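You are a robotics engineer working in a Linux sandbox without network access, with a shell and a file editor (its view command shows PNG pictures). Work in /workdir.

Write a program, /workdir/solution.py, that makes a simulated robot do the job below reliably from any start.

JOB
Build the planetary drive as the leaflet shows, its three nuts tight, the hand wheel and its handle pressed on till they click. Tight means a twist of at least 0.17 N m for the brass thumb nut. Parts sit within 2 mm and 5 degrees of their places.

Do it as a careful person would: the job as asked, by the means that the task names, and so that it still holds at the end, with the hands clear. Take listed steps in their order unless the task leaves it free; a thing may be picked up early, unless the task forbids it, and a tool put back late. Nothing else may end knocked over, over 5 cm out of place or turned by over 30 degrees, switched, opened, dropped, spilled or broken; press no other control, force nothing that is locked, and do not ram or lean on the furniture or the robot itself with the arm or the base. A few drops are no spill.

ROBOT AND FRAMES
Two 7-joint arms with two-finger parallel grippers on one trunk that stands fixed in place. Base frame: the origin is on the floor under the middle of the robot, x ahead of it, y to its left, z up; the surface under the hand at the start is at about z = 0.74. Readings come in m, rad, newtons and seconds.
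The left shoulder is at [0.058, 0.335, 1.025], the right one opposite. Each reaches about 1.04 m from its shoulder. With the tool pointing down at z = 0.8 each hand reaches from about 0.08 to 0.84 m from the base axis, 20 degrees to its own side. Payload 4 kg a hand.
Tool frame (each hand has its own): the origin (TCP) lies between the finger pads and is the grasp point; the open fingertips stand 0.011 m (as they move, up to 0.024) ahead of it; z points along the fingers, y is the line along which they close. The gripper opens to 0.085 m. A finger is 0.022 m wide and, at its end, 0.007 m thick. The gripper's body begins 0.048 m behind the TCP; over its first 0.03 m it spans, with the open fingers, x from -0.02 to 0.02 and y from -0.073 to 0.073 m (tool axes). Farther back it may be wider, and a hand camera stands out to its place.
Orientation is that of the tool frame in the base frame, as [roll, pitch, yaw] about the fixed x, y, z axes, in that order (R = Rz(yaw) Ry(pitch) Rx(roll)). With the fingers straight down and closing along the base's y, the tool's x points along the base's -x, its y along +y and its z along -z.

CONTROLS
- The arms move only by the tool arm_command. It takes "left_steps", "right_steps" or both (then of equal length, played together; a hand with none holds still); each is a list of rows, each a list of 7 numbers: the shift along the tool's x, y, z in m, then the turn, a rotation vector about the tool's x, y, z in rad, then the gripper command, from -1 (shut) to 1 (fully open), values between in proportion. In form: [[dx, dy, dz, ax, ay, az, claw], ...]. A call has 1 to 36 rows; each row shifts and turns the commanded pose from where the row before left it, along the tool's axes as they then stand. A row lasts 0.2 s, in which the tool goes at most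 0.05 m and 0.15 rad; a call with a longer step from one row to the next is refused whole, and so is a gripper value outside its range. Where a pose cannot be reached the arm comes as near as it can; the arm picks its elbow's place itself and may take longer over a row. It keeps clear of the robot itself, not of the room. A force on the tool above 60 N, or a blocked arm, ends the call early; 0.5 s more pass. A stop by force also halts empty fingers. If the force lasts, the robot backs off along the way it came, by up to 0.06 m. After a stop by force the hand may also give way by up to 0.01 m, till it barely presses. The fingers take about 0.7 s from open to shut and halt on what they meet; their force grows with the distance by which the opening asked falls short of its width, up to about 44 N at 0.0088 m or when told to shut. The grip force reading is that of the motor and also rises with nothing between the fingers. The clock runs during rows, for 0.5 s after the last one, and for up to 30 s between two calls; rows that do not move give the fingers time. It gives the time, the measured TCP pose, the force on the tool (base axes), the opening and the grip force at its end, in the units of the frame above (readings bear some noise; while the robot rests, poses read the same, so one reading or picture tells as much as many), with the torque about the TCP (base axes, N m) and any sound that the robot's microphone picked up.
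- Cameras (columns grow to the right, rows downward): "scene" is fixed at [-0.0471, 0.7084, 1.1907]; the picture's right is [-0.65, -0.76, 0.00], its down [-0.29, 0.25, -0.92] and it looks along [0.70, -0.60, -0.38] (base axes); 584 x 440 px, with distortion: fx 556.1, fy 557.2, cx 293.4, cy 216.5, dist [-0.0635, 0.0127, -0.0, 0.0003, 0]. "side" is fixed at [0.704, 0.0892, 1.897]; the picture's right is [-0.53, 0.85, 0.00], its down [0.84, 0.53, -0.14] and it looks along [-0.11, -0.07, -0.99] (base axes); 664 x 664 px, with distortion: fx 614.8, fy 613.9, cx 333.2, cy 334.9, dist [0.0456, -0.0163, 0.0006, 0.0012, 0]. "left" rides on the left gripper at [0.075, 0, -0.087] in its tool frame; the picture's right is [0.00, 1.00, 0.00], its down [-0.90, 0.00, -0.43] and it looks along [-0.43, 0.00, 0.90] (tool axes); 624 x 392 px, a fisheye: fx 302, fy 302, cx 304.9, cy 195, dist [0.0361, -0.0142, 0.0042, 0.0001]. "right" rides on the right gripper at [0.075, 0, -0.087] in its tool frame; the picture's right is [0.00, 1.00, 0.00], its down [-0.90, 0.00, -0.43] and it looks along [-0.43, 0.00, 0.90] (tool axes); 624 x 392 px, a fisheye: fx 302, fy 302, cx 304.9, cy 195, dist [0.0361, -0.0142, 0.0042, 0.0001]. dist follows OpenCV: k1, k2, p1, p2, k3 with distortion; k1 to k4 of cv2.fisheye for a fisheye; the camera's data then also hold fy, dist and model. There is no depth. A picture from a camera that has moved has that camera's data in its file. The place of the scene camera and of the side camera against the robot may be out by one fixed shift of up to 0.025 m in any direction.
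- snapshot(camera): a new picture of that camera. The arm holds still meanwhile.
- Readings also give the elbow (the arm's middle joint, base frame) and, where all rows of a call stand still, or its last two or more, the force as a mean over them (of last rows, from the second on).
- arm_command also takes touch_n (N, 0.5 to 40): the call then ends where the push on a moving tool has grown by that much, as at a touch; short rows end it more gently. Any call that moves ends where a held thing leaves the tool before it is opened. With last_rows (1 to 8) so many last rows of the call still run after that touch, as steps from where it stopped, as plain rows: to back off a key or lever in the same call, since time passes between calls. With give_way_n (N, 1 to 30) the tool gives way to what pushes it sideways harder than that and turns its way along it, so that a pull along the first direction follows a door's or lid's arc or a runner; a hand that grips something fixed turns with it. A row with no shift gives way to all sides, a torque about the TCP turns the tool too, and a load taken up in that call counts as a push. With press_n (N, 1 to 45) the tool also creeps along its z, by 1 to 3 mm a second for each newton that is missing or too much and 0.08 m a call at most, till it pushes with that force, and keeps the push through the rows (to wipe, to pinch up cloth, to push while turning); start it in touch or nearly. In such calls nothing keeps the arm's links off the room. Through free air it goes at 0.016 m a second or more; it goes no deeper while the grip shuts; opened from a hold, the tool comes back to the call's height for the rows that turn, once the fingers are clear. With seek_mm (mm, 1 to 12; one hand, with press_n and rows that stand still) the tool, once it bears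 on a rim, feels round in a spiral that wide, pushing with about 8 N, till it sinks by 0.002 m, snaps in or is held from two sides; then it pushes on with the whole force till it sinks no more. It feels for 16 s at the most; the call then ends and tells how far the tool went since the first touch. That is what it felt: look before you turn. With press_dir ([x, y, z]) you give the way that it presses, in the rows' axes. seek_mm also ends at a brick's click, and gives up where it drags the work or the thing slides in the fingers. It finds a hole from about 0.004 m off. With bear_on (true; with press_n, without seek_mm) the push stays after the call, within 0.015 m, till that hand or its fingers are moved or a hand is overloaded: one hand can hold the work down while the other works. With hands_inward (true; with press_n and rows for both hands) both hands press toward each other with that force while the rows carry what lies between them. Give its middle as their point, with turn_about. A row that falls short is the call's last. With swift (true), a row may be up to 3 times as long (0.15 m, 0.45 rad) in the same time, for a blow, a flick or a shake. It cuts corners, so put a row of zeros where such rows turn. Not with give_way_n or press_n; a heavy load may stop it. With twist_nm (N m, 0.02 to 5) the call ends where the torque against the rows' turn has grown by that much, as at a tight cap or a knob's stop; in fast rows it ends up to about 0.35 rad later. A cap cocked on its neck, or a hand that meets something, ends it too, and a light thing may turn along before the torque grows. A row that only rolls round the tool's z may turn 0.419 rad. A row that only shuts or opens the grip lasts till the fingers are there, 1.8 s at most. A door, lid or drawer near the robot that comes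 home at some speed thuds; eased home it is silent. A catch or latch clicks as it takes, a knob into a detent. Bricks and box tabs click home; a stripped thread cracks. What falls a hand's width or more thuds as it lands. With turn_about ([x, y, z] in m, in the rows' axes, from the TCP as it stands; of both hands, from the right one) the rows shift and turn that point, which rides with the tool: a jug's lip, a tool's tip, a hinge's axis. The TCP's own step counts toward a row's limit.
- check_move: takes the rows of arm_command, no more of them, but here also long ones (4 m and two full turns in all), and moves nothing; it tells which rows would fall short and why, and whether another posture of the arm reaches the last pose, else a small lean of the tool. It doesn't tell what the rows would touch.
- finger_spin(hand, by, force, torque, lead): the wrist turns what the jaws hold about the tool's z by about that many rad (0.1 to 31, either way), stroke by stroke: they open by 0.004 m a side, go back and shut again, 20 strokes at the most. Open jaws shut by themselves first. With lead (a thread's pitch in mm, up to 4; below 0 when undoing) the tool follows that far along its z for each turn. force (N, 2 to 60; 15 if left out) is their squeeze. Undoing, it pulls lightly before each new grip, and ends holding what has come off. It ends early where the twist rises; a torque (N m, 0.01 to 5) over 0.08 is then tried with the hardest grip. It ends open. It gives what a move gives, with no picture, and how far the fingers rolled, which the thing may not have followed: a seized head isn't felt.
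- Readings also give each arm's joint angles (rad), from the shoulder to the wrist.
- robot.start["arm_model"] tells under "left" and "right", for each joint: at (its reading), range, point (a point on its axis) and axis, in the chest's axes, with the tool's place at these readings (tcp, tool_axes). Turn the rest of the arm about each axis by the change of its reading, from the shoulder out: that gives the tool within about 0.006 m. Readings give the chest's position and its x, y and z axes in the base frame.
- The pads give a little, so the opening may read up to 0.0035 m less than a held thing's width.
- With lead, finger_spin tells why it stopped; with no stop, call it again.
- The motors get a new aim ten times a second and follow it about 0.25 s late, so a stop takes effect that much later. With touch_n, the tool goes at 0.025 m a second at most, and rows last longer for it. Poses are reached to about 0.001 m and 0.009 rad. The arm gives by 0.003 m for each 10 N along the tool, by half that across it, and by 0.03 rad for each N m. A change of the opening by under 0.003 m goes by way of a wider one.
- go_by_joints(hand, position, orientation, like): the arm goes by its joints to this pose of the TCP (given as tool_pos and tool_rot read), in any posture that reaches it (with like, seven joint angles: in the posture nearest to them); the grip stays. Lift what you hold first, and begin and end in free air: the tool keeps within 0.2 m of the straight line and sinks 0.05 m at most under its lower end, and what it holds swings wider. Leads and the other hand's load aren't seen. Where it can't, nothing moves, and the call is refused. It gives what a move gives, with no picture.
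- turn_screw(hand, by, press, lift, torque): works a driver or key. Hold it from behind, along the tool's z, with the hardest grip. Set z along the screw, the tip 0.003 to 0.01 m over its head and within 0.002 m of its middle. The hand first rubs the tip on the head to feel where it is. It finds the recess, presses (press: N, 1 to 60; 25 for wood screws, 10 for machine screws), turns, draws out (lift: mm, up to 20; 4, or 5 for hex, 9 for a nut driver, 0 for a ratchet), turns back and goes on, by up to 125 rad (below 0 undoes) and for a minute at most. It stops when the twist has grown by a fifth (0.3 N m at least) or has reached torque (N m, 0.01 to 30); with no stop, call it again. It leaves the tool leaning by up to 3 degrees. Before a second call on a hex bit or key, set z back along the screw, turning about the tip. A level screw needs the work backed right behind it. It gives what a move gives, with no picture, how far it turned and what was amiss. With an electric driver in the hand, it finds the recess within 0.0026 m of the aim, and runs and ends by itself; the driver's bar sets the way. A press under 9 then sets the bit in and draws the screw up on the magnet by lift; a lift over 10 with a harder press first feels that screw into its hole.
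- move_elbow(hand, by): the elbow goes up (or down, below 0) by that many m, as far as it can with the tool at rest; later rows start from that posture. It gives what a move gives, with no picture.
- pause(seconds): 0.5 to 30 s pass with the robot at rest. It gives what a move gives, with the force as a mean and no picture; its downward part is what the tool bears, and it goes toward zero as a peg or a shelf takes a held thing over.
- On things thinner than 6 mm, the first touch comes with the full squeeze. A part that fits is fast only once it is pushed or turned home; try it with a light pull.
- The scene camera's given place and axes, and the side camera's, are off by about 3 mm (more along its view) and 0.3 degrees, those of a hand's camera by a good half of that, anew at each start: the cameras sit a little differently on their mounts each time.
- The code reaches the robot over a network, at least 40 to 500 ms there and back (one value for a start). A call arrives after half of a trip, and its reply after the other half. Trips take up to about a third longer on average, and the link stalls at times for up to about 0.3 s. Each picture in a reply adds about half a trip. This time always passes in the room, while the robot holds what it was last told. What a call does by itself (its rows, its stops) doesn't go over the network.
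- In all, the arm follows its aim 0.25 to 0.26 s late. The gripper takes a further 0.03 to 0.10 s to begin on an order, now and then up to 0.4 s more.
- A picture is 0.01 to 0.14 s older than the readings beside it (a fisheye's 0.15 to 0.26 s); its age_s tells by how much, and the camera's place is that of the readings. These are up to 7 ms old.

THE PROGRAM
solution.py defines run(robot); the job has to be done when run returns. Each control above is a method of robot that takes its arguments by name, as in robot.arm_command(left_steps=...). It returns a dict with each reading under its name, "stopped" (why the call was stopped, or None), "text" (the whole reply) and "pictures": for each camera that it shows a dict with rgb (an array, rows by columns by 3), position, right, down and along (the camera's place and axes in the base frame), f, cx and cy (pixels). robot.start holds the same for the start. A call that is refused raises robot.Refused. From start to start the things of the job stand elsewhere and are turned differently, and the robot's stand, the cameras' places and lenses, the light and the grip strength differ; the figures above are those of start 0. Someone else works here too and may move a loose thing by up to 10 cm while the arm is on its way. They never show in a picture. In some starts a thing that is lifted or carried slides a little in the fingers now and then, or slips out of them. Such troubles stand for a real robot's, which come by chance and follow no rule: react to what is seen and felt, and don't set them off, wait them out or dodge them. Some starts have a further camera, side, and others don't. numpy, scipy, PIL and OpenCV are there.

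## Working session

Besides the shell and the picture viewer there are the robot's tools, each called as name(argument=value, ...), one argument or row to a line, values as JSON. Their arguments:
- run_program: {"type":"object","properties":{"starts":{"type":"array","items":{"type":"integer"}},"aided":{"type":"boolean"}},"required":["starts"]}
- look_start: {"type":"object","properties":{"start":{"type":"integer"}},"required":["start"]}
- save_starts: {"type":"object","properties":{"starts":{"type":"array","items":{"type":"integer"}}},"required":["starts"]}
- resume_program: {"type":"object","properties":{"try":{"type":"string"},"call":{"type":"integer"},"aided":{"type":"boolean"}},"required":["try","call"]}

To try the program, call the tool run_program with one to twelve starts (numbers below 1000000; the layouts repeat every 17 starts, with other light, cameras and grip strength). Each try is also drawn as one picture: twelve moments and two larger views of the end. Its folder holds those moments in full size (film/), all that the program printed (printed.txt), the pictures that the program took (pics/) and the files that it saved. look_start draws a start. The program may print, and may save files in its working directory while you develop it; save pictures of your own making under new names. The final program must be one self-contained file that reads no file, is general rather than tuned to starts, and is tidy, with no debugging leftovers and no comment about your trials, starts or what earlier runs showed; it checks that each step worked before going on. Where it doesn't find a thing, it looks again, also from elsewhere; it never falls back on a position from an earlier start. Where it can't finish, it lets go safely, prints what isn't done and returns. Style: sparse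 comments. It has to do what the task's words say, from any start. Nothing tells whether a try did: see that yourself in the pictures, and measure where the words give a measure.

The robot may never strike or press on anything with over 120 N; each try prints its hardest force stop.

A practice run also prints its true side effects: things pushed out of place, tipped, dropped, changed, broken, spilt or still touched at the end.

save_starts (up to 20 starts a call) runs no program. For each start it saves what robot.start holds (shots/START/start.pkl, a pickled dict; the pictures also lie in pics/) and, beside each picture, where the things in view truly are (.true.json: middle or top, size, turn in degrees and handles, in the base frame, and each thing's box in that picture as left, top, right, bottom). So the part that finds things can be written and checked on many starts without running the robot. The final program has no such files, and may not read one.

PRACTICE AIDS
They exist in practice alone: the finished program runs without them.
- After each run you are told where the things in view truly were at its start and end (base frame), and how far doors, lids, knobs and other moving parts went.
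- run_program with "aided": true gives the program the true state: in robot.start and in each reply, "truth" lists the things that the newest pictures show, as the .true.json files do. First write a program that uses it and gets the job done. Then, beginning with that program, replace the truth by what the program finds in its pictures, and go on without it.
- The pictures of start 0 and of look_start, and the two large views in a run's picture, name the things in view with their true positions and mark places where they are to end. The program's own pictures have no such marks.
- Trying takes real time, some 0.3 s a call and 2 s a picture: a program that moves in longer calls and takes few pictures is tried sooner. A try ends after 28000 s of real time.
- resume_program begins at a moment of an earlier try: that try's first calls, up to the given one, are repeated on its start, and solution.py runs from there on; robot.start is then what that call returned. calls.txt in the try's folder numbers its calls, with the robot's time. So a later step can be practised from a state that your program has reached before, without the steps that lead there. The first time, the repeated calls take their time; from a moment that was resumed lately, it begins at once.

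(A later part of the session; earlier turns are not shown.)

```bash
cd /workdir; cat src/a_core.py src/b_shapes.py src/c_parts.py
```

```text
"""Builds the planetary drive shown on the leaflet. Lengths are in mm, angles in rad."""
import cv2
import numpy as np
from scipy.ndimage import grey_closing, label
from scipy.spatial import cKDTree
from scipy.spatial.transform import Rotation

UP = np.array([0.0, 0.0, 1.0])
DOWN = np.diag([-1.0, 1.0, -1.0])
THIRD = 2 * np.pi / 3
TOOTH = 2 * np.pi / 12


def rot(vector):
    return cv2.Rodrigues(np.array(vector, float))[0]


def rot_z(angle):
    return rot([0.0, 0.0, angle])


def rotvec(matrix):
    return Rotation.from_matrix(matrix).as_rotvec()


def frame(position, axes=None):
    T = np.eye(4)
    T[:3, 3] = position
    if axes is not None:
        T[:3, :3] = axes
    return T


def upright(x, y, z, yaw=0.0):
    return frame([x, y, z], rot_z(yaw))


def shifted(T, by):
    return frame(T[:3, 3] + by, T[:3, :3])


def nudged(T, d):
    return frame(T[:3, 3] + d[:3], rot(d[3:6]) @ T[:3, :3])


def inverse(T):
    return frame(-T[:3, :3].T @ T[:3, 3], T[:3, :3].T)


def apply(T, points):
    return np.asarray(points, float) @ T[:3, :3].T + T[:3, 3]


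def yaw_of(T):
    return np.arctan2(T[1, 0] - T[0, 1], T[0, 0] + T[1, 1])


def tilt_of(T):
    return np.arccos(np.clip(T[2, 2], -1, 1))


def wrap(angle, period=2 * np.pi):
    return (angle + period / 2) % period - period / 2


def polar(radius, angle):
    return np.array([radius * np.cos(angle), radius * np.sin(angle), 0.0 * angle]).T


def apart(a, b):
    return float(np.hypot(a[0] - b[0], a[1] - b[1]))


def fingertip(opening):
    """How far the fingertips stand ahead of the TCP."""
    return float(np.interp(opening, [0, 9, 20, 30, 40, 60, 85], [23.8, 24.2, 24.2, 23.6, 22.5, 18.8, 11.0]))


def finger_boxes(opening):
    """The fingers, their links and the palm as boxes (low corner, high corner) in the tool frame."""
    w, tip = opening / 2, fingertip(opening)
    half = np.array([[[-11, w, tip - 38], [11, w + 7.5, tip]],
                     [[-7.5, w + 7, tip - 40], [7.5, w + 14, tip - 4]],
                     [[-19.5, w, -80], [19.5, w + 16, tip - 33]],
                     [[-14, w + 16, -80], [14, w + 37, tip - 37]],
                     [[-14, w, -100], [14, min(w + 50, 78), tip - 55]],
                     [[-14, w, -100], [14, min(w + 62, 78), tip - 70]],
                     [[-19.5, 0.6 * w, -80], [19.5, w, tip - 45]],
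                     [[-20, 0, -100], [20, 45, -47]]])
    return np.vstack([half, np.sort(half * [1, -1, 1], axis=1)])


# ---------------------------------------------------------------- shapes of the parts

def circle(radius, at=(0.0, 0.0)):
    return polar(radius, np.linspace(0, 2 * np.pi, 48, endpoint=False))[:, :2] + np.asarray(at)[:2]


def toothed(count, flank):
    """Outline with a tooth on the x axis; flank lists (radius, half width) from the tooth's foot to its middle."""
    half = [(r, np.arcsin(w / r)) for r, w in flank]
    tooth = [(r, -a) for r, a in half] + half[::-1]
    return np.array([polar(r, a + 2 * np.pi * k / count)[:2] for k in range(count) for r, a in tooth])


def bar(start, end, half_width, angle):
    corners = np.array([[start, -half_width], [end, -half_width], [end, half_width], [start, half_width]])
    return corners @ rot_z(angle)[:2, :2].T


def resample(outline, spacing):
    closed = np.vstack([outline, outline[:1]])
    run = np.r_[0, np.cumsum(np.linalg.norm(np.diff(closed, axis=0), axis=1))]
    at = np.linspace(0, run[-1], max(12, int(run[-1] / spacing)), endpoint=False) + 0.3

    def along(s):
        return np.stack([np.interp(s % run[-1], run, closed[:, i]) for i in (0, 1)], 1)

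    tangent = along(at + 0.2) - along(at - 0.2)
    return along(at), tangent / np.linalg.norm(tangent, axis=1)[:, None]


class Shape:
    """A part as upright prisms (outline, bottom, top), less the prisms in `holes`."""
    CELL = 0.25

    def __init__(self, solids, holes=(), lines=(), spacing=1.0):
        self.radius = max(np.linalg.norm(o, axis=1).max() for o, _, _ in solids)
        self.levels = np.unique([z for _, a, b in [*solids, *holes] for z in (a, b)]).astype(float)
        self.height = max(b for _, _, b in solids)
        self.half = int(self.radius / self.CELL) + 3
        self.layers = np.zeros((len(self.levels) + 1, 2 * self.half + 1, 2 * self.half + 1), np.uint8)
        for value, prisms in ((1, solids), (0, holes)):
            for outline, bottom, top in prisms:
                corners = np.round((outline / self.CELL + self.half) * 16).astype(np.int32)
                for i in range(*np.searchsorted(self.levels, [bottom, top]) + 1):
                    cv2.fillPoly(self.layers[i], [corners], value, shift=4)
        self.walls, rims = [], []
        for sign, prisms in ((1, solids), (-1, holes)):
            for outline, bottom, top in prisms:
                xy, tangent = resample(outline, spacing)
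                tangent = np.c_[tangent, np.zeros(len(xy))]
                out = sign * np.cross(tangent, UP)
                if sign > 0:
                    self.walls.append((outline, bottom, top))
                for z in (bottom, top):
                    p = np.c_[xy, np.full(len(xy), z)]
                    sides = [a * out + b * UP for a in (-0.4, 0.4) for b in (-0.3, 0.3)]
                    filled = np.array([self.holds(p + s) for s in sides])
                    free = sum(s * ~f[:, None] for s, f in zip(sides, filled))
                    rims.append(np.c_[p, tangent, free][filled.sum(0) == 1])
        for outline, z in lines:
            xy, tangent = resample(outline, spacing)
            n = len(xy)
            rims.append(np.c_[xy, np.full(n, z), tangent, np.zeros((n, 3)), np.full(n, 0.3)])
        self.rims = np.vstack(rims)
        line = np.arange(-self.radius, self.radius, min(2.5, self.radius / 8))
        xy = np.stack(np.meshgrid(line, line), -1).reshape(-1, 2)
        top = np.max([z * self.holds(np.c_[xy, np.full(len(xy), z - 0.1)]) for z in self.levels], axis=0)
        self.tops = np.c_[xy, top][top > 0]
        sides = [(resample(outline, 2.0)[0], z) for outline, bottom, top in solids for z in np.arange(top, bottom, -8)]
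        self.hull = np.vstack([self.tops] + [np.c_[xy, np.full(len(xy), z)] for xy, z in sides])
        self.grain = max(1.5, self.radius / 22)
        line = np.arange(-self.radius, self.radius, self.grain)
        inside = np.stack(np.meshgrid(line, line, np.arange(0.5, self.height, self.grain)), -1).reshape(-1, 3)
        inside = inside[self.holds(inside)]
        self.middle = inside.mean(0)
        buried = np.all([self.holds(inside + self.grain * d) for d in (*np.eye(3), *-np.eye(3))], axis=0)
        self.skin = np.vstack([inside[~buried], self.rims[::2, :3]])

    def holds(self, p):
        ij = np.clip(np.rint(p[..., :2] / self.CELL).astype(int) + self.half, 0, 2 * self.half)
        return self.layers[np.searchsorted(self.levels, p[..., 2]), ij[..., 1], ij[..., 0]] > 0

    def hides(self, points, eye):
        rays = eye - points
        rays /= np.linalg.norm(rays, axis=1)[:, None]
        reach = min(np.hypot(2 * self.radius, self.height), np.linalg.norm(eye - points.mean(0)))
        steps = np.r_[np.arange(0.5, 12, 0.7), np.arange(12, reach, 2.0)]
        return self.holds(points[:, None] + rays[:, None] * steps[:, None]).any(1)

    def edges(self, eye):
        """Edge points seen from `eye` (in the part's frame) and their directions."""
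        found = [self.rims]
        for outline, bottom, top in self.walls:
            side = np.roll(outline, -1, 0) - outline
            to_eye = eye[:2] - outline
            front = side[:, 1] * to_eye[:, 0] - side[:, 0] * to_eye[:, 1] > 0
            before = np.roll(side, 1, 0)
            convex = before[:, 0] * side[:, 1] - before[:, 1] * side[:, 0] > 0
            z = np.arange(bottom + 1.2, top - 1.0, 1.2)
            for i in np.flatnonzero((front != np.roll(front, 1)) & convex):
                out = np.array([-to_eye[i, 1], to_eye[i, 0], 0.0]) / np.linalg.norm(to_eye[i])
                out *= 0.45 * np.sign(out[:2] @ (before[i] + side[i])[::-1].dot(np.diag([1, -1])))
                found.append(np.c_[np.tile(outline[i], (len(z), 1)), z, np.tile(np.r_[UP, out], (len(z), 1))])
        found = np.vstack(found)
        lifted = found[:, :3] + found[:, 6:]
        seen = ~self.holds(lifted) & ~self.hides(lifted, eye)
        return found[seen, :3], found[seen, 3:6]


STUD_CIRCLE, PIN_CIRCLE, WHEEL_PIN = 62.0, 30.0, 17.4
SPOKES = (0.0, THIRD, 2 * THIRD)
GEAR = toothed(12, [(12.0, 1.9), (14.0, 1.7), (15.6, 0.9), (17.0, 0.3)])


def carrier(plate):
    solids = [(circle(13), plate - 4.8, plate), (circle(4.7), plate, plate + 13.5)]
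    for a in SPOKES:
        at = polar(PIN_CIRCLE, a)
        solids += [(bar(0, PIN_CIRCLE, 8, a), plate - 4.8, plate), (circle(8, at), plate - 4.8, plate),
                   (circle(3.9, at), plate, plate + 16.5)]
    return solids


def make_shapes():
    studs = [polar(STUD_CIRCLE, a) for a in SPOKES]
    ring_gaps = toothed(36, [(43.3, 3.25), (47.7, 2.9)]) @ rot_z(np.pi / 36)[:2, :2].T
    return {
        'base': Shape([(circle(73.9), 0, 7.8), (circle(7), 7.8, 9), (circle(4.5), 9, 16.3)]
                      + [(circle(8.85, s), 7.8, 30.4) for s in studs] + [(circle(2.8, s), 30.4, 94) for s in studs],
                      lines=[(circle(4, -s), 7.8) for s in studs], spacing=1.5),
        'bearing': Shape([(circle(12.9), 0, 7.8)], [(circle(5.2), 0, 7.8)], [(circle(10.9), 7.8), (circle(6.9), 7.8)]),
        'pulley carrier': Shape([(circle(19.7), 0, 14)] + carrier(18.8)),
        'ring': Shape([(circle(55), 0, 10)] + [(circle(8.9, s), 0, 24.6) for s in studs],
                      [(ring_gaps, 0, 10)] + [(circle(3.35, s), 0, 24.6) for s in studs], spacing=1.3),
        'planet': Shape([(GEAR, 0.4, 10), (circle(7.75), 10, 18)], [(circle(4.25), 0.4, 18)]),
        'sun carrier': Shape([(GEAR, 0.4, 10), (circle(10), 10, 20.2)] + carrier(25)),
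        'sun': Shape([(GEAR, 0.4, 10), (circle(9.8), 10, 24.3), (circle(4.8), 24.3, 41.2), (circle(3.9), 41.2, 49.6)]),
        'bridge': Shape([(circle(18.75), 0, 6.9)] + [(bar(0, STUD_CIRCLE, 6.85, a), 0, 6.9) for a in SPOKES]
                        + [(bar(20.4, 43.3, 4.7, a), 6.9, 12.7) for a in SPOKES]
                        + [(circle(9.85, s), 0, 6.9) for s in studs],
                        [(circle(13.7), 2.5, 6.9), (circle(6.7), 0, 2.5)] + [(circle(3.7, s), 0, 6.9) for s in studs],
                        spacing=1.3),
        'nut': Shape([(circle(8), 0, 5), (circle(11.5), 5, 14.7)], [(circle(3.55), 0, 14.7)]),
        'wheel': Shape([(toothed(18, [(24.7, 3.5), (25.4, 2.3), (26.75, 1.2)]), 0, 11.7),
                        (circle(3.8, (WHEEL_PIN, 0)), 11.7, 26.5)], [(circle(4.05), 0, 11.7)]),
        'handle': Shape([(circle(7.9), 0, 18), (circle(9.3), 18, 23.8)]),
    }


class Sheet:
    """The A3 leaflet; its frame lies in the middle of its foot, x up the page."""

    def __init__(self):
        self.rim, self.along = (np.c_[a, np.zeros(len(a))] for a in resample(bar(0, 297, 210, 0), 4))
        self.hull = np.mgrid[0:300:6, -210:211:6, 0:1].reshape(3, -1).T

    def edges(self, eye):
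        return self.rim, self.along
```

```bash
cd /workdir; cat src/d_vision.py src/e_find.py
```

```text
# ---------------------------------------------------------------- pictures

class View:
    """One hand-camera picture. `tool` is the TCP's frame, `mount` the camera's frame in it."""

    def __init__(self, picture, tool, mount, opening):
        self.rgb = np.ascontiguousarray(picture['rgb'])
        self.focal = np.array([picture['f'], picture.get('fy', picture['f'])], float)
        self.centre = np.array([picture['cx'], picture['cy']], float)
        self.dist = np.array(picture['dist'], float)
        self.tool, self.mount, self.opening = tool, mount, opening
        self.size = np.array(self.rgb.shape[1::-1])
        self.smooth = cv2.GaussianBlur(self.rgb.astype(np.float32), (0, 0), 0.6)
        self.field = self.tint = None

    @property
    def camera(self):
        return self.tool @ self.mount

    def pixels(self, q):
        r = np.hypot(q[..., 0], q[..., 1]) + 1e-9
        angle = np.arctan2(r, q[..., 2])
        k, a2 = self.dist, angle * angle
        scale = angle * (1 + a2 * (k[0] + a2 * (k[1] + a2 * (k[2] + a2 * k[3])))) / r
        return q[..., :2] * scale[..., None] * self.focal + self.centre

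    def project(self, points):
        return self.pixels(apply(inverse(self.camera), points))

    def sample(self, image, uv):
        uv = uv.astype(np.float32)
        return cv2.remap(image, uv[..., 0], uv[..., 1], cv2.INTER_LINEAR, borderMode=cv2.BORDER_REPLICATE)

    def sees(self, points):
        """Which points lie inside the picture and are not behind the gripper."""
        uv = self.project(points)
        seen = ((uv > 3) & (uv < self.size - 4)).all(-1)
        seen &= np.linalg.norm((uv - self.centre) / self.focal, axis=-1) < 1.04
        eye = self.mount[:3, 3]
        ray = apply(inverse(self.tool), points) - eye
        ray[np.abs(ray) < 1e-6] = 1e-6
        for low, high in finger_boxes(self.opening):
            a, b = (low - 1 - eye) / ray, (high + 1 - eye) / ray
            enter, leave = np.minimum(a, b).max(-1), np.maximum(a, b).min(-1)
            seen &= (enter > leave) | (enter > 1)
        return seen


def visible_edges(shape, T, view, others=()):
    """Edge points of `shape` at T that the view shows, past the (shape, pose) pairs in `others`."""
    eye = view.camera[:3, 3]
    points, directions = shape.edges(apply(inverse(T), eye))
    world = apply(T, points)
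    keep = view.sees(world) & (np.linalg.norm(
        view.project(apply(T, points + directions)) - view.project(world), axis=1)
        > 0.3 * view.focal[0] / np.linalg.norm(world - eye, axis=1))
    for other, pose in others:
        if keep.any():
            back = inverse(pose)
            keep[keep] = ~other.hides(apply(back, world[keep] + 0.3 * UP), apply(back, eye))
    return points[keep], directions[keep]


def image_normals(view, to_camera, points, directions):
    uv = view.pixels(apply(to_camera, points))
    along = view.pixels(apply(to_camera, points + 0.1 * directions)) - uv
    along /= np.linalg.norm(along, axis=1)[:, None] + 1e-12
    return uv, along[:, ::-1] * [1, -1]


def nearest_edges(view, uv, normal, reach):
    """For each point, the offset along its normal to the likeliest edge, and a weight for it."""
    steps = np.arange(-np.ceil(reach) - 1.5, np.ceil(reach) + 1.6, 0.5)
    profile = view.sample(view.smooth, uv[:, None] + normal[:, None] * steps[:, None])
    slope = np.linalg.norm(profile[:, 2:] - profile[:, :-2], axis=2)
    before, here, after = slope[:, :-2], slope[:, 1:-1], slope[:, 2:]
    at = steps[2:-2]
    peak = (here >= before) & (here > after)
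    best = np.argmax(peak * np.sqrt(here) * np.exp(-0.5 * (at / (0.6 * reach)) ** 2), axis=1)
    pick = np.arange(len(uv)), best
    offset = at[best] + 0.25 * (before[pick] - after[pick]) / np.minimum(before[pick] - 2 * here[pick] + after[pick], -1e-3)
    strength = here[pick] ** 2
    return offset, peak[pick] * strength / (strength + 8.0 ** 2)


def align(shape, views, place, spread, reaches=(4, 2.5, 1.5), others=()):
    """Edge fit. place(x, view) gives the part's pose and the camera's; spread is how free each of x is."""
    spread = np.asarray(spread, float)
    x, free = np.zeros(len(spread)), np.flatnonzero(spread)
    score, count = 0.0, 0

    def to_camera(x, view):
        part, camera = place(x, view)
        return inverse(camera) @ part

    for reach in reaches:
        edges = [(v, *visible_edges(shape, v.camera @ to_camera(x, v), v, others)) for v in views]
        edges = [e for e in edges if len(e[1]) > 5]
        if not edges:
            return x, 0.0, 0
        for _ in range(3):
            J, error, weight = [], [], []
            for view, points, directions in edges:
                uv, normal = image_normals(view, to_camera(x, view), points, directions)
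                offset, trust = nearest_edges(view, uv, normal, reach)
                columns = []
                for i in free:
                    step = np.zeros(len(x))
                    step[i] = 1e-3 * spread[i]
                    columns.append(((view.pixels(apply(to_camera(x + step, view), points)) - uv) * normal).sum(1) * 1e3)
                J.append(np.array(columns).T)
                error.append(offset)
                weight.append(trust)
            J, error, weight = np.vstack(J), np.concatenate(error), np.concatenate(weight)
            step, prior = np.zeros(len(free)), x[free] / spread[free]
            for _ in range(4):
                w = weight / (1 + ((error - J @ step) / (0.35 * reach)) ** 2)
                step = np.linalg.solve((J.T * w) @ J + np.eye(len(free)), (J.T * w) @ error - prior)
            x[free] += step * spread[free]
        score, count = float(np.mean(weight * np.exp(-((error - J @ step) / 0.8) ** 2))), len(error)
    return x, score, count


def fit_pose(shape, views, T, spread, reaches=(4, 2.5, 1.5), others=()):
    """Refines T; spread is per shift along and turn about the base axes. Gives the pose and a score, 0 to 1."""
    x, score, _ = align(shape, views, lambda x, view: (nudged(T, x), view.camera), spread, reaches, others)
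    return nudged(T, x), score


def edge_field(view):
    """Per pixel, the doubled angle of the edge's normal as a vector of length 0 (flat) to 1."""
    if view.field is None:
        gx, gy = (cv2.Sobel(view.smooth, cv2.CV_32F, *d) / 8 for d in ((1, 0), (0, 1)))
        xx, yy, xy = (gx * gx).sum(2), (gy * gy).sum(2), (gx * gy).sum(2)
        total = xx + yy
        floor = 25 + 0.5 * cv2.GaussianBlur(total, (0, 0), 2.0)
        view.field = cv2.GaussianBlur(np.dstack([xx - yy, 2 * xy]) / (total + floor)[..., None], (0, 0), 0.7)
    return view.field


def search(shape, views, T, radius, turns=(0.0,), others=(), axes=np.eye(3)[:2]):
    """Tries T at each of `turns` about its own axis, shifted along two axes. Gives the best pose and its support."""
    step = 1.4 * min(np.linalg.norm(v.camera[:3, 3] - T[:3, 3]) / v.focal[0] for v in views)
    line = np.arange(-np.ceil(radius / step), np.ceil(radius / step) + 1) * step
    shifts = np.stack(np.meshgrid(line, line), -1).reshape(-1, 2)
    shifts = shifts[np.linalg.norm(shifts, axis=1) <= radius + step / 2]
    best = (T, -1.0)
    for turn in turns:
        pose = T @ upright(0, 0, 0, turn)
        total, count = np.zeros(len(shifts)), 0
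        for view in views:
            points, directions = visible_edges(shape, pose, view, others)
            every = len(points) // 300 + 1
            points, directions = points[::every], directions[::every]
            if len(points) < 5:
                continue
            uv, normal = image_normals(view, inverse(view.camera) @ pose, points, directions)
            moves = np.array([view.project(apply(pose, points) + a) - uv for a in axes])
            field = view.sample(edge_field(view), uv + np.tensordot(shifts, moves, 1))
            total += field[..., 0] @ (normal[:, 0] ** 2 - normal[:, 1] ** 2) + field[..., 1] @ (2 * normal.prod(1))
            count += len(points)
        i = np.argmax(total)
        if count and total[i] / count > best[1]:
            best = shifted(pose, shifts[i] @ axes), total[i] / count
    return best


# ---------------------------------------------------------------- finding parts

TABLE = 740.0
SHAPES = make_shapes()
HUES = {'ring': (184, 14), 'planet': (22, 9), 'sun carrier': (45, 8), 'sun': (2, 9), 'bridge': (222, 14),
        'nut': (40, 9), 'handle': (125, 25)}
# Turn after which a part looks the same again; 0 for round ones.
PERIOD = {'base': THIRD, 'bearing': 0, 'pulley carrier': THIRD, 'ring': THIRD, 'planet': TOOTH, 'sun carrier': THIRD,
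          'sun': TOOTH, 'bridge': THIRD, 'nut': 0, 'wheel': 2 * np.pi, 'handle': 0}
FLAT = (4, 4, 0, 0, 0, 0.15)


def ramp(value, start, end):
    return np.clip((value - start) / (end - start), 0, 1)


def tint(view):
    """Hue, saturation and brightness of each pixel, with the grey of the table taken as white."""
    if view.tint is None:
        rgb = view.smooth[:250, 60:-60].reshape(-1, 3)[::7] + 1
        grey = rgb[(np.ptp(rgb, axis=1) < 0.3 * rgb.max(1)) & (rgb.max(1) > 0.8 * np.median(rgb.max(1)))]
        white = np.percentile(grey if len(grey) else rgb, 60, axis=0).astype(np.float32)
        view.tint = cv2.cvtColor(view.smooth / white, cv2.COLOR_RGB2HSV)
    return view.tint


def likeness(kind, view):
    """Per pixel, how much it looks like that kind of part."""
    hue, saturation, value = np.moveaxis(tint(view), 2, 0)
    if kind in HUES:
        middle, width = HUES[kind]
        return np.exp(-(wrap(hue - middle, 360) / width) ** 4) * ramp(saturation, *(0.1, 0.3) if kind == 'nut' else (0.2, 0.4))
    busy = ramp(cv2.GaussianBlur(np.abs(value - cv2.GaussianBlur(value, (0, 0), 3.0)), (0, 0), 1.5), 0.015, 0.07)
    if kind == 'clutter':
        return busy
    plain = cv2.erode(ramp(saturation, 0.35, 0.25), np.ones((5, 5)))
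    dark = ramp(value, 0.95, 0.6)
    return plain * {'base': dark, 'wheel': np.maximum(dark, 0.7 * busy), 'grey': 1}.get(kind, busy)


def clarity(view, points):
    """How well a view shows things on the table at these points: best from near and from above."""
    ray = view.camera[:3, 3] - points
    distance = np.linalg.norm(ray, axis=-1)
    return view.sees(points) * (np.maximum(ray[..., 2], 0) / distance) ** 3 * 300 / distance


def locate(kind, views, T, radius, others=(), any_turn=True):
    """Looks for the upright part within `radius` of T. Gives its pose and a score, 0 to 1."""
    shape, period = SHAPES[kind], PERIOD[kind]
    turns = np.arange(0, period, 5 / shape.radius if period > 1 else 0.13) if period and any_turn else (0.0,)
    if kind == 'wheel' and any_turn:
        T, radius = search(shape, views, T, radius, np.arange(5) * np.pi / 45, others)[0], 1.0
        turns = np.arange(18) * np.pi / 9
    T, support = search(shape, views, T, radius, turns, others)
    if support <= 0:
        return T, 0.0
    return fit_pose(shape, views, T, FLAT if period else FLAT[:2] + (0,) * 4, (3, 1.5), others)


def colour_match(kind, views, T):
    """How well the part's top has its colour, less how far its surroundings have that colour too."""
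    shape = SHAPES[kind]
    around = polar(shape.radius + 9, np.arange(0, 6.28, 0.1))
    means = []
    for points in (apply(T, shape.tops), apply(T, around)):
        found = np.concatenate([v.sample(likeness(kind if kind in HUES else 'grey', v), v.project(points)[None])[0][v.sees(points)]
                                for v in views])
        means.append(np.median(found) if len(found) else 0.0)
    return means[0] - 0.6 * means[1] * (kind in HUES)


def fit_in_hand(shape, view, hold, spread):
    """Refines a part's pose in the tool frame. The spread is along and about the tool's level axes and the part's own."""
    up = hold[:3, 2]
    ahead = np.cross([0, 1, 0], up)
    axes = np.c_[ahead, np.cross(up, ahead), up] / [np.linalg.norm(ahead), np.linalg.norm(ahead), 1]
    pivot = frame([0, 0, 20], axes)

    def moved(x):
        return pivot @ frame(x[:3], rot(x[3:] * [1, 1, 0])) @ inverse(pivot) @ hold @ upright(0, 0, 0, x[5])

    x, score, _ = align(shape, [view], lambda x, v: (v.tool @ moved(x), v.camera), spread)
    return moved(x), x, score


def find_leaflet(views, base):
    sheet = Sheet()
    views = sorted(views, key=lambda v: -clarity(v, base[:3, 3] + [[200, -200, 0], [200, 0, 0], [200, 200, 0]]).sum())[:5]
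    guesses = [frame(base[:3, 3] + [x, y, 3], rot([0, -np.pi / 3, 0])) for x in (160, 220, 280) for y in range(-150, 151, 60)]
    guesses = [search(sheet, views, search(sheet, views, T, 45)[0], 12) for T in guesses]
    T, score = fit_pose(sheet, views, max(guesses, key=lambda g: g[1])[0], (5, 5, 2, 0, 0.05, 0.05), (6, 4, 2))
    return T if score > 0.25 else None


class Chart:
    """The views laid over the table, seen from above."""
    CELL = 2.0

    def __init__(self, views, low, high):
        self.views = views
        xy = np.meshgrid(*(np.arange(a, b, self.CELL) for a, b in zip(low, high)), indexing='ij')
        self.points = np.dstack([*xy, np.full_like(xy[0], TABLE + 10)])
        self.pixels = [v.project(self.points) for v in views]
        coarse = self.points[::3, ::3]
        self.weights = np.array([cv2.resize(cv2.erode(clarity(v, coarse), np.ones((3, 3))), xy[0].shape[::-1])
                                 for v in views]) ** 2
        self.open = np.ones(xy[0].shape, bool)

    def close(self, points, margin):
        taken = np.zeros(self.open.shape, np.uint8)
        cells = np.rint((points[:, :2] - self.points[0, 0, :2]) / self.CELL).astype(int)
        taken[tuple(cells[((cells >= 0) & (cells < taken.shape)).all(1)].T)] = 1
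        self.open &= cv2.distanceTransform(1 - taken, cv2.DIST_L2, 3) > margin / self.CELL

    def blend(self, kind):
        seen = sum(w * v.sample(likeness(kind, v), uv) for v, uv, w in zip(self.views, self.pixels, self.weights))
        return seen / (self.weights.sum(0) + 1e-3)

    def border(self):
        """The y of the yellow line that parts this job from the next, if it shows."""
        yellow = np.percentile(self.blend('sun carrier'), 65, axis=0)
        return self.points[0, np.argmax(yellow), 1] if yellow.max() > 0.3 else None

    def peaks(self, kind):
        """Places that have the part's colour and size, the likeliest first."""
        shape = SHAPES[kind]
        line = np.arange(-(shape.radius // self.CELL) - 8, shape.radius // self.CELL + 9) * self.CELL
        r = np.hypot(*np.meshgrid(line, line))
        counts, ends = np.histogram(np.linalg.norm(shape.tops[:, :2], axis=1), np.arange(0, shape.radius + 4, 4))
        inside = np.interp(r, ends[1:] - 2, counts / (ends[1:] - 2), right=0)
        around = (r > shape.radius + 6) & (r < shape.radius + 14)
        match = cv2.filter2D(self.blend(kind), -1, inside / inside.sum() - 0.7 * around / around.sum())
        tops = (match == cv2.dilate(match, np.ones((11, 11)))) & (match > 0.15) & self.open
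        return self.points[tops][np.argsort(-match[tops])]

    def find(self, kind, count, border=None, least=0.3):
        """Poses of up to `count` upright parts of this kind; their places are closed to later searches."""
        shape, tried, found = SHAPES[kind], [], []
        for place in [p for p in self.peaks(kind) if border is None or p[1] > border - 38][:count + 6]:
            rim = place + polar(0.7 * shape.radius, np.arange(6))
            views = sorted(self.views, key=lambda v: -clarity(v, rim).mean())[:3]
            T, score = locate(kind, views, upright(*place[:2], TABLE), 9 + 0.1 * shape.radius)
            tried.append((score * colour_match(kind, views, T), T))
            if sum(s > 0.5 for s, _ in tried) >= count:
                break
        log(kind, ' '.join(f'{s:.2f}({T[0,3]:.0f},{T[1,3]:.0f})' for s, T in tried))
        for score, T in sorted(tried, key=lambda t: -t[0]):
            if score > least and len(found) < count and all(apart(T[:3, 3], F[:3, 3]) > shape.radius for F in found):
                found.append(T)
                self.close(apply(T, shape.hull), 9)
        return found


def unexplained(kind, view, known):
    """The pixels that look like this kind of part, those where one of the known (kind, pose) pairs looks the same,
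    and each pixel's distance to the known parts."""
    depths = np.full((2, *view.rgb.shape[:2]), 1e4, np.float32)
    for other, T in known:
        points = apply(T, SHAPES[other].skin)
        points = points[view.sees(points)]
        if len(points):
            distance = np.linalg.norm(points - view.camera[:3, 3], axis=1)
            dots = np.full_like(depths[0], 1e4)
            np.minimum.at(dots, tuple(np.rint(view.project(points)).astype(int).T[::-1]), distance)
            similar = abs(HUES[other][0] - HUES[kind][0]) < 24 if {kind, other} <= set(HUES) else not {kind, other} & set(HUES)
            size = 2 * int(view.focal[0] * SHAPES[other].grain / distance.mean()) + 3
            depths[int(similar)] = np.minimum(depths[int(similar)], cv2.erode(dots, np.ones((size, size))))
    doubtful = depths[1] < np.minimum(cv2.dilate(depths[0], np.ones((7, 7))), 1e4)
    mask = cv2.morphologyEx((likeness(kind, view) > 0.4).astype(np.uint8), cv2.MORPH_CLOSE, np.ones((3, 3)))
    return cv2.morphologyEx(mask * ~doubtful, cv2.MORPH_OPEN, np.ones((3, 3))), doubtful & (mask > 0), depths.min(0)


def blobs(shape, views, masks, centre, radius):
    """Clouds of places that the views agree on, those of the part's size first."""
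    line = np.arange(-radius, radius, 3.0)
    grid = np.stack(np.meshgrid(centre[0] + line, centre[1] + line, TABLE + np.arange(2, 125, 3.0)), -1)
    flat = grid.reshape(len(line), -1, 3)
    votes = np.array([v.sample(m, v.project(flat)) for v, m in zip(views, masks)]).reshape(-1, *grid.shape[:3]) > 0
    near = votes.sum(0) >= 2
    votes = votes[:, near]
    seen = np.array([v.sees(grid[near]) for v in views])
    near[near] = ((votes & seen).sum(0) >= np.maximum(0.7 * seen.sum(0), 2))
    labels, count = label(near)
    sizes = np.bincount(labels.ravel())[1:] / (len(shape.skin) * shape.grain ** 3 / 27)
    return [grid[labels == i + 1] for i in np.argsort(-sizes)[:3] if sizes[i] > 0.1]


def fit_outline(shape, outlines, T, rounds):
    """Moves T till the part fills its outlines: (view, pixels to cover, tree of those it may cover). Gives it and the misfit."""
    skin = shape.skin[::len(shape.skin) // 500 + 1]
    for _ in range(rounds):
        points, middle = apply(T, skin), apply(T, shape.middle)
        rows, errors = [], []
        for view, pixels, tree in outlines:
            uv, slope = view.project(points), (view.project(middle + np.eye(3)) - view.project(middle)).T
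            scale = np.linalg.norm(slope, 2)
            pixels = pixels[::len(pixels) // 200 + 1]
            own = np.r_[np.arange(0, len(uv), 3), cKDTree(uv).query(pixels)[1]]
            error = (np.vstack([tree.data[tree.query(uv[::3])[1]], pixels]) - uv[own]) / scale
            distance = np.linalg.norm(error, axis=1) + 1e-6
            pull = error / distance[:, None] @ slope / scale
            rows.append(np.c_[pull, np.cross(points[own] - middle, pull) / shape.radius])
            errors.append(np.maximum(distance - 0.5 * shape.grain, 0))
        rows, errors = np.vstack(rows), np.concatenate(errors)
        weights = (errors > 0) / (1 + (errors / (0.25 * shape.radius)) ** 2)
        step = 1.5 * np.linalg.solve((rows.T * weights) @ rows + 3 * np.eye(6), (rows.T * weights) @ errors)
        T = frame(middle + step[:3], rot(step[3:] / shape.radius)) @ shifted(T, -middle)
        T = shifted(T, UP * max(TABLE - apply(T, skin)[:, 2].min(), 0))
    return T, np.minimum(errors, 3).mean()


def attitudes(kind):
    """Orientations spread evenly over all that a part can have."""
    spins = np.arange(4) * np.pi / 6 if PERIOD[kind] == THIRD else (0.0,)
    return [rot_z(2.4 * i) @ rot([0, np.arccos(1 - i / 14.5), 0]) @ rot_z(spin) for i in range(30) for spin in spins]


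def fit_freely(kind, views, T, others):
    """Edge fit of a part that may lie any way up."""
    shape, period = SHAPES[kind], PERIOD[kind]
    turns = np.arange(0, period, 0.13 if period < 1 else np.pi / 9) if period != THIRD and period else (0.0,)
    T = search(shape, views, T, 2.0, turns, others)[0]
    x, score, _ = align(shape, views, lambda x, view: (T @ nudged(np.eye(4), x), view.camera),
                        (2, 2, 2, 0.1, 0.1, 0.1 * bool(period)), others=others)
    return T @ nudged(np.eye(4), x), score


def outlines_of(cloud, views, layers):
    outlines = []
    for view, (mask, doubtful, depth) in zip(views, layers):
        labels = label(mask)[0]
        hit = view.sample(labels.astype(np.float32), np.rint(view.project(cloud[::len(cloud) // 2000 + 1]))[None])
        own = np.isin(labels, hit[hit > 0])
        if own.sum() > 20 and view.sees(cloud).mean() > 0.8:
            hidden = depth < np.linalg.norm(cloud.mean(0) - view.camera[:3, 3]) - 5
            outlines.append((view, np.argwhere(own)[:, ::-1], cKDTree(np.argwhere(own | doubtful | hidden)[:, ::-1])))
    return sorted(outlines, key=lambda outline: -len(outline[1]))[:4]


def find_stray(kind, views, known, centre, radius):
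    """Looks for a part that may have fallen. Gives the likeliest pose and its score."""
    shape, best = SHAPES[kind], (None, 0.0)
    layers = [unexplained(kind, v, known) for v in views]
    for cloud in blobs(shape, views, [layer[0] for layer in layers], centre, radius):
        outlines, middle = outlines_of(cloud, views, layers), cloud.mean(0)
        if len(outlines) < 2:
            continue
        fits = [(frame(middle - R @ shape.middle, R), 0) for R in attitudes(kind)]
        for keep, rounds in ((None, 4), (20, 12)):
            fits = sorted((fit_outline(shape, outlines, T, rounds) for T, _ in fits[:keep]), key=lambda fit: fit[1])
        guesses = []
        for T, _ in fits:
            if len(guesses) < 4 and all(np.linalg.norm(T[:3, 2] - G[:3, 2]) > 0.3 for G in guesses):
                guesses.append(T)
        for R in (np.eye(3), DOWN):
            T = frame(apply(fits[0][0], shape.middle) - R @ shape.middle, R @ rot_z(yaw_of(fits[0][0])))
            guesses += [T, shifted(T, UP * (TABLE - apply(T, shape.skin)[:, 2].min()))]
        others = [(SHAPES[k], T) for k, T in known if apart(T[:3, 3], middle) < SHAPES[k].radius + shape.radius + 20]
        for T in guesses:
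            pose, score = fit_freely(kind, [outline[0] for outline in outlines], T, others)
            misfit, low = fit_outline(shape, outlines, pose, 1)[1], apply(pose, shape.skin)[:, 2].min() - TABLE
            log(f'    stray {kind} misfit {misfit:.2f} tilt {np.degrees(tilt_of(pose)):.0f} at {np.round(apply(pose, shape.middle))} low {low:.1f} score {score:.2f}')
            score -= 0.3 * misfit + 0.1 * max(-1 - low, 0)
            if score > best[1]:
                best = pose, score
    if kind == 'bearing' and best[1] and best[0][2, 2] < 0:
        return best[0] @ frame(shape.height * UP, DOWN), best[1]
    return best


def calibrate(views, base):
    """Fits the cameras' mounts (one list of views for each hand) and the base's pose to each other."""
    mounts = [group[0].mount for group in views]
    hand = {id(v): i for i, group in enumerate(views) for v in group}

    def mount(x, i):
        return nudged(mounts[i], x[6 + 6 * i:12 + 6 * i])

    spread = [5, 5, 0.1, 0, 0, 0.05] + [0.3, 0.3, 0.3, 0.003, 0.003, 0.003] * len(views)
    x, score, _ = align(SHAPES['base'], sum(views, []), lambda x, v: (nudged(base, x), v.tool @ mount(x, hand[id(v)])),
                        spread, (6, 4, 2.5, 1.5))
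    return nudged(base, x), [mount(x, i) for i in range(len(views))], score
```

```bash
cd /workdir; cat src/f_arm.py src/g_plan.py
```

```text
# ---------------------------------------------------------------- arms

REACH, WRIST = 729.0, 309.5
MOUNT = frame([75.2, 0.0, -87.4], rot([0.0, -0.4446, 0.0]) @ rot_z(np.pi / 2))
# Rear box, camera, its stick, body, wrist camera and wrist, in the tool frame.
BODY = np.array([[[-65, -16, -125], [-20, 16, -81]], [[62, -16, -120], [99, 16, -82]], [[30, -6, -130], [70, 6, -102]],
                 [[-41, -41, -150], [41, 41, -98]], [[25, -48, -180], [80, 48, -138]], [[-48, -48, -360], [48, 48, -140]]])


class Trouble(Exception):
    """A step did not work out; it may be tried again."""


def tool_frame(position, yaw=0.0, pitch=0.0):
    """Fingers down, turned by yaw; a positive pitch swings them away from the camera's side."""
    return frame(position, rot_z(yaw) @ rot([0.0, -pitch, 0.0]) @ DOWN)


def hand_boxes(opening):
    return np.vstack([finger_boxes(opening), BODY])


def hand_corners(T, opening):
    boxes = hand_boxes(opening)
    return apply(T, np.vstack([np.c_[boxes[:, i, 0], boxes[:, j, 1], boxes[:, 1, 2]] for i in (0, 1) for j in (0, 1)]))


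def clearance(T, opening, points):
    """The gap between the hand at T and the nearest of the points, 30 at most."""
    p = apply(inverse(T), points)
    p = p[(np.abs(p[:, :2]) < 130).all(1) & (p[:, 2] < 55)]
    gap = 30.0
    for low, high in hand_boxes(opening):
        near = p[p[:, 2] < high[2] + gap]
        if len(near):
            gap = min(gap, np.sqrt((np.maximum(np.maximum(low - near, near - high), 0) ** 2).sum(1).min()))
    return gap


class Arm:
    def __init__(self, robot, side):
        self.robot, self.side = robot, side
        self.sign = 1 if side == 'left' else -1
        self.shoulder = 1000 * np.add(robot.start['chest position'], robot.start['arm_model'][side]['point'][1])
        self.mount = MOUNT
        self.read(robot.start)
        self.aim, self.asked = self.tool, min(self.opening, 85.0)
        self.held, self.hold = None, None

    def read(self, reply):
        self.reply = reply
        self.tool = frame(1000 * np.array(reply[self.side + '_tool_pos']),
                          Rotation.from_euler('xyz', reply[self.side + '_tool_rot']).as_matrix())
        self.opening = 1000 * reply[self.side + '_grip_width']
        self.force = np.array(reply[self.side + '_force'])
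        self.torque = np.array(reply[self.side + '_ft_torque'])
        return reply

    def bearing(self, position):
        return np.arctan2(position[1] - self.shoulder[1], position[0] - self.shoulder[0])

    def yaw_and_lean(self, T):
        """The yaw is unwrapped to the range that the wrist can turn through."""
        axis = np.array([T[1, 2], -T[0, 2], 0.0])
        lean = axis * np.arccos(np.clip(-T[2, 2], -1, 1)) / (np.linalg.norm(axis) + 1e-12)
        middle = self.bearing(T[:3, 3]) + 2.65 * self.sign
        return middle + wrap(yaw_of(rot(-lean) @ T[:3, :3] @ DOWN) - middle), lean

    def wound(self, T):
        """How far the wrist is turned from the end of its range that points the tool straight ahead."""
        return self.sign * (self.yaw_and_lean(T)[0] - self.bearing(T[:3, 3]))

    def facing(self, place, wound, pitch=0.0):
        return tool_frame(place, self.bearing(place) + self.sign * wound, pitch)

    def stretch(self, T):
        return np.linalg.norm(T[:3, 3] - WRIST * T[:3, 2] - self.shoulder)

    def reaches(self, T):
        if self.stretch(T) > REACH or self.sign * T[1, 3] < -260:
            return False
        return 0.05 < self.wound(T) < 5.25

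    def leaned(self, T):
        """T, leaning toward the shoulder as far as it takes to be in reach."""
        if self.stretch(T) <= REACH + 1:
            return T
        axis = np.cross(T[:3, 2], T[:3, 3] - self.shoulder)
        step = rot(0.004 * axis / np.linalg.norm(axis))
        for _ in range(250):
            if self.stretch(T) <= REACH + 1:
                break
            T = frame(T[:3, 3], step @ T[:3, :3])
        return T

    def between(self, A, B, stride, twist):
        """Poses from A (left out) to B, at most `stride` mm and `twist` rad apart."""
        (yaw_a, lean_a), (yaw_b, lean_b) = self.yaw_and_lean(A), self.yaw_and_lean(B)
        shift, turn = B[:3, 3] - A[:3, 3], abs(yaw_b - yaw_a) + np.linalg.norm(lean_b - lean_a)
        count = int(np.ceil(max(np.linalg.norm(shift) / stride, turn / twist, 0.5)))
        return [frame(A[:3, 3] + s * shift, rot(lean_a + s * (lean_b - lean_a)) @ rot_z(yaw_a + s * (yaw_b - yaw_a)) @ DOWN)
                for s in np.arange(1, count + 1) / count]

    def row(self, step=np.eye(4)):
        return [*map(float, step[:3, 3] / 1000), *map(float, rotvec(step[:3, :3])), self.asked / 42.5 - 1]

    def rows(self, path, speed, start=None):
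        rows, at = [], self.aim if start is None else start
        poses = [T for A, B in zip((at, *path), path) for T in self.between(A, B, 0.05 * speed, 0.0365)]
        for T, following in zip(poses, poses[1:] + [None]):
            step = None if following is None else inverse(at) @ following
            if step is None or np.linalg.norm(step[:3, 3]) > 0.205 * speed or np.linalg.norm(rotvec(step[:3, :3])) > 0.148:
                rows.append(self.row(inverse(at) @ T))
                at = T
        return rows

    def send(self, rows, **options):
        """Plays the rows and keeps track of the commanded pose. False where the call was stopped."""
        for first in range(0, len(rows), 36):
            batch = rows[first:first + 36]
            self.read(self.robot.arm_command(**{self.side + '_steps': batch}, **options))
            for r in batch:
                self.aim = self.aim @ frame(1000 * np.array(r[:3]), rot(r[3:6]))
            stopped = self.reply['stopped'] or 'out of reach' in self.reply['text']
            if stopped or 'press_n' in options:
                self.aim = self.tool
            if stopped:
                return False
        return True

    def move(self, *path, speed=240.0, opening=None, rest=0, **options):
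        if opening is not None:
            self.asked = opening
        return self.send(self.rows(path, speed) + [self.row()] * rest, **options)

    def turn(self, grasp, angle, lead=0.0, **options):
        """Turns clockwise about the axis of a part that is in this grasp, sinking by `lead` for each turn."""
        rolls = np.allclose(grasp[:2, 2:], 0)
        count = int(np.ceil(abs(angle) / (0.41 if rolls else 0.145)))
        step = upright(0, 0, -lead * angle / (2 * np.pi * count), -angle / count)
        return self.send([self.row(inverse(grasp) @ step @ grasp)] * count, **options)

    def trim(self):
        """Touches leave the commanded pose off the aim that is kept here; in free air the reading shows by how much."""
        off = self.tool[:3, 3] - self.aim[:3, 3]
        self.aim = shifted(self.aim, off - np.clip(off / 2, -0.6, 0.6))

    def heard(self, *sounds):
        return any(line.startswith('heard') and s in line for line in self.reply['text'].splitlines() for s in sounds)

    def grip(self, opening):
        self.asked = opening
        self.send([self.row()])

    def settle(self, T, tolerance, tries=5, points=((0, 0, 24),), height=2.5):
        """Corrects the aim till the points (tool frame) are at their places at T. Gives the miss that is left."""
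        for left in range(tries, -1, -1):
            miss = np.linalg.norm((apply(T, points) - apply(self.tool, points)) * [1, 1, tolerance / height], axis=1).max()
            if miss < tolerance or miss > 8 or not left:
                return miss
            self.move(T @ inverse(self.tool) @ self.aim)

    def view(self, reply):
        return View(reply['pictures'][self.side], self.tool, self.mount, self.opening)

    def look(self):
        return self.view(self.robot.snapshot(camera=self.side))


# ---------------------------------------------------------------- planning

ROUND = tuple(np.arange(24) * np.pi / 12)
# Where the fingertips go on each part: (point, yaws of the tool there) pairs, and the width that they meet.
GRIPS = {
    'bearing': ([((0, 0, 3.5), ROUND)], 26),
    'pulley carrier': ([((0, 0, 22), ROUND)], 10),
    'ring': ([(polar(STUD_CIRCLE, a) + 12 * UP, (a - np.pi / 2, a + np.pi / 2)) for a in SPOKES], 18),
    'planet': ([((0, 0, 11.3), ROUND)], 16),
    'sun carrier': ([((0, 0, 28), ROUND)], 10),
    'sun': ([((0, 0, 27), ROUND)], 10),
    'bridge': ([(polar(29, a) + 8 * UP, (a, a + np.pi)) for a in SPOKES], 10),
    'nut': ([((0, 0, 7.5), ROUND)], 24),
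    'wheel': ([((0, 0, 3), ROUND)], 54),
    'handle': ([((0, 0, 12), ROUND)], 19),
}
SPARE = 9.0
SLIGHT = np.radians([0, 3, 6, 9, 12])
STEEP = np.radians([0, 6, 12, 18, 24, 30, 36, 42, 48])


class Part:
    def __init__(self, kind, pose):
        self.kind, self.pose = kind, pose

    @property
    def shape(self):
        return SHAPES[self.kind]

    @property
    def place(self):
        return self.pose[:3, 3]

    @property
    def width(self):
        return GRIPS[self.kind][1]


def grasp_at(point, yaw, pitch, width):
    """The tool's frame with its fingertips at a point. A leaning pad keeps its lower corner at that level."""
    corner = np.sign(pitch) * min(11, 2 / (abs(np.sin(pitch)) + 1e-6))
    T = tool_frame(point + UP * corner * np.sin(pitch), yaw, pitch)
    return T @ frame([corner - 11 * np.sign(pitch), 0, -fingertip(width)])


def grasps(kind, leans):
    places, width = GRIPS[kind]
    return [grasp_at(point, yaw, pitch, width) for point, yaws in places for yaw in yaws for pitch in {*leans, *-leans}]


def alike(kind, T):
    """The poses in which a part sits the same as at T."""
    period = PERIOD[kind] or np.pi / 12
    return [T @ upright(0, 0, 0, turn) for turn in np.arange(0, 2 * np.pi - 0.01, period)]


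def crowding(T, opening, points):
    """Cost of the hand's nearness to the points and the table."""
    corners = hand_corners(T, opening)
    if corners[apply(inverse(T), corners)[:, 2] < -5, 2].min() < TABLE + 10:
        return np.inf
    gap = clearance(T, opening, points)
    if gap < 1:
        return np.inf
    if gap < 15:
        gap = clearance(T, opening, points - 5 * UP)
    return 0.25 * max(7 - gap, 0) ** 2 + 0.03 * max(15 - gap, 0)


def turning(arm, A, B):
    return 0.4 * abs(arm.yaw_and_lean(A)[0] - arm.yaw_and_lean(B)[0])


def leaning(T):
    return 15 * np.arccos(np.clip(-T[2, 2], -1, 1))


def cheapest(options, extra):
    """The (cost, option) with the least cost once extra(option), which is dear to work out, is added."""
    best = np.inf, None
    for cost, option in sorted(options, key=lambda o: o[0]):
        if cost >= best[0]:
            break
        cost += extra(option, best[0] - cost)
        if cost < best[0]:
            best = cost, option
    return best


class Target:
    """Equally good poses for a part, each to be reached from `rise` above and with room to turn it by `turn`.

    A part tips more easily about the fingers' closing line than across it, so that line had best run along `across`."""

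    def __init__(self, kind, goals, rise, points, turn=0.0, across=np.zeros(3)):
        self.across = across
        self.opening, self.goals, self.rise, self.known = GRIPS[kind][1] + 6, goals, rise, {}
        self.turned = upright(0, 0, 0, -turn)
        self.points = points[np.linalg.norm(points[:, :2] - goals[0][:2, 3], axis=1) < 300]

    def crowding(self, T):
        key = tuple(np.rint(T[:3] * [50, 50, 50, 1]).ravel())
            self.known[key] = crowding(T, self.opening, self.points)

    def best(self, arm, grasp, start):
        """(cost, goal) for a hand that comes from `start` and has the part in this grasp."""
        options = [(turning(arm, start, goal @ grasp) + 3 * (self.across @ goal[:3, :3] @ grasp[:3, 0]) ** 2, goal)
                   for goal in self.goals
                   if arm.stretch(shifted(goal @ grasp, self.rise * UP)) <= REACH + 2 and arm.reaches(goal @ grasp)
                   and arm.reaches(goal @ self.turned @ grasp)]
        return cheapest(options, lambda goal, _: self.crowding(goal @ grasp))


def best_grasp(arms, part, leans, points, onward):
    """The (cost, (arm, grasp)) for taking a part; onward(arm, grasp) is the cost of what follows."""
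    own = part.shape.hull[::2]
    points = points[np.linalg.norm(points[:, :2] - part.place[:2], axis=1) < 330]
    options = [(leaning(H) + turning(arm, arm.aim, part.pose @ H) + penalty, (arm, H))
               for H in grasps(part.kind, leans) for arm, penalty in arms if arm.reaches(part.pose @ H)]

    def extra(option, budget):
        arm, H = option
        cost = onward(arm, H)
        if cost >= budget or clearance(H, part.width + SPARE, own) < 0.3:
            return np.inf
        return cost + crowding(part.pose @ H, part.width + SPARE, points)

    return cheapest(options, extra)


class Relief:
    """Heights of the points' surroundings, widened by a margin."""
    CELL, CORNER = 4.0, np.array([-200.0, -1000.0])

    def __init__(self, points, margin):
        self.heights = np.full((400, 500), TABLE, np.float32)
        np.maximum.at(self.heights, self.cells(points), points[:, 2])
        size = 2 * int(margin / self.CELL) + 1
        self.heights = cv2.dilate(self.heights, cv2.getStructuringElement(cv2.MORPH_ELLIPSE, (size, size)))

    def cells(self, points):
        return tuple(np.clip(np.rint((points[:, :2] - self.CORNER) / self.CELL).astype(int), 0, [399, 499]).T)

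    def depth(self, points):
        """How far the points would have to rise to be above it."""
        return (self.heights[self.cells(points)] - points[:, 2]).max()


def hand_points(opening):
    points = []
    for low, high in hand_boxes(opening):
        lines = [np.linspace(a, b, int((b - a) / 12) + 2) for a, b in zip(low, high)]
        grid = np.stack(np.meshgrid(*lines), -1).reshape(-1, 3)
        points.append(grid[((grid == low) | (grid == high)).any(1)])
    return np.vstack(points)


def route(arm, goal, points):
    """Poses from the arm's aim to over `goal` that keep the hand and its load clear. A load is carried low."""
    relief = Relief(points, 20)
    body = np.vstack([hand_points(w) for w in {round(arm.opening), round(arm.opening if arm.held else arm.asked)}])
    if arm.held:
        body = np.vstack([body, apply(arm.hold, arm.held.shape.hull[::3] * [1, 1, 0])])

    def lifted(T, z):
        return arm.leaned(frame([*T[:2, 3], z], T[:3, :3]))

    def profile(corners):
        poses = corners[:1] + [T for A, B in zip(corners, corners[1:]) for T in arm.between(A, B, 10, 0.045)]
        z = np.array([T[2, 3] for T in poses])
        if arm.held:
            z[1:-1] = z.min()
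        slope = 12 * np.abs(np.subtract.outer(*[np.arange(len(z))] * 2))
        for _ in range(3):
            z = z + [max(relief.depth(apply(lifted(T, h), body)) + 15, 0) for T, h in zip(poses, z)]
            z = (grey_closing(z, 11, mode='nearest') - slope).max(1)
        return len(z) + 0.5 * np.sum(z > TABLE + 190) + np.abs(np.diff(z)).sum() / 15, [lifted(T, h) for T, h in zip(poses, z)]

    ways = [[arm.aim, goal]]
    x = min(arm.aim[0, 3], goal[0, 3], 740)
    if max(arm.aim[0, 3], goal[0, 3]) > 780:
        ways.append([arm.aim] + [shifted(T, [x - T[0, 3], 0, 0]) for T in ways[0] if T[0, 3] > x] + [goal])
    return min(map(profile, ways), key=lambda way: way[0])[1]
```

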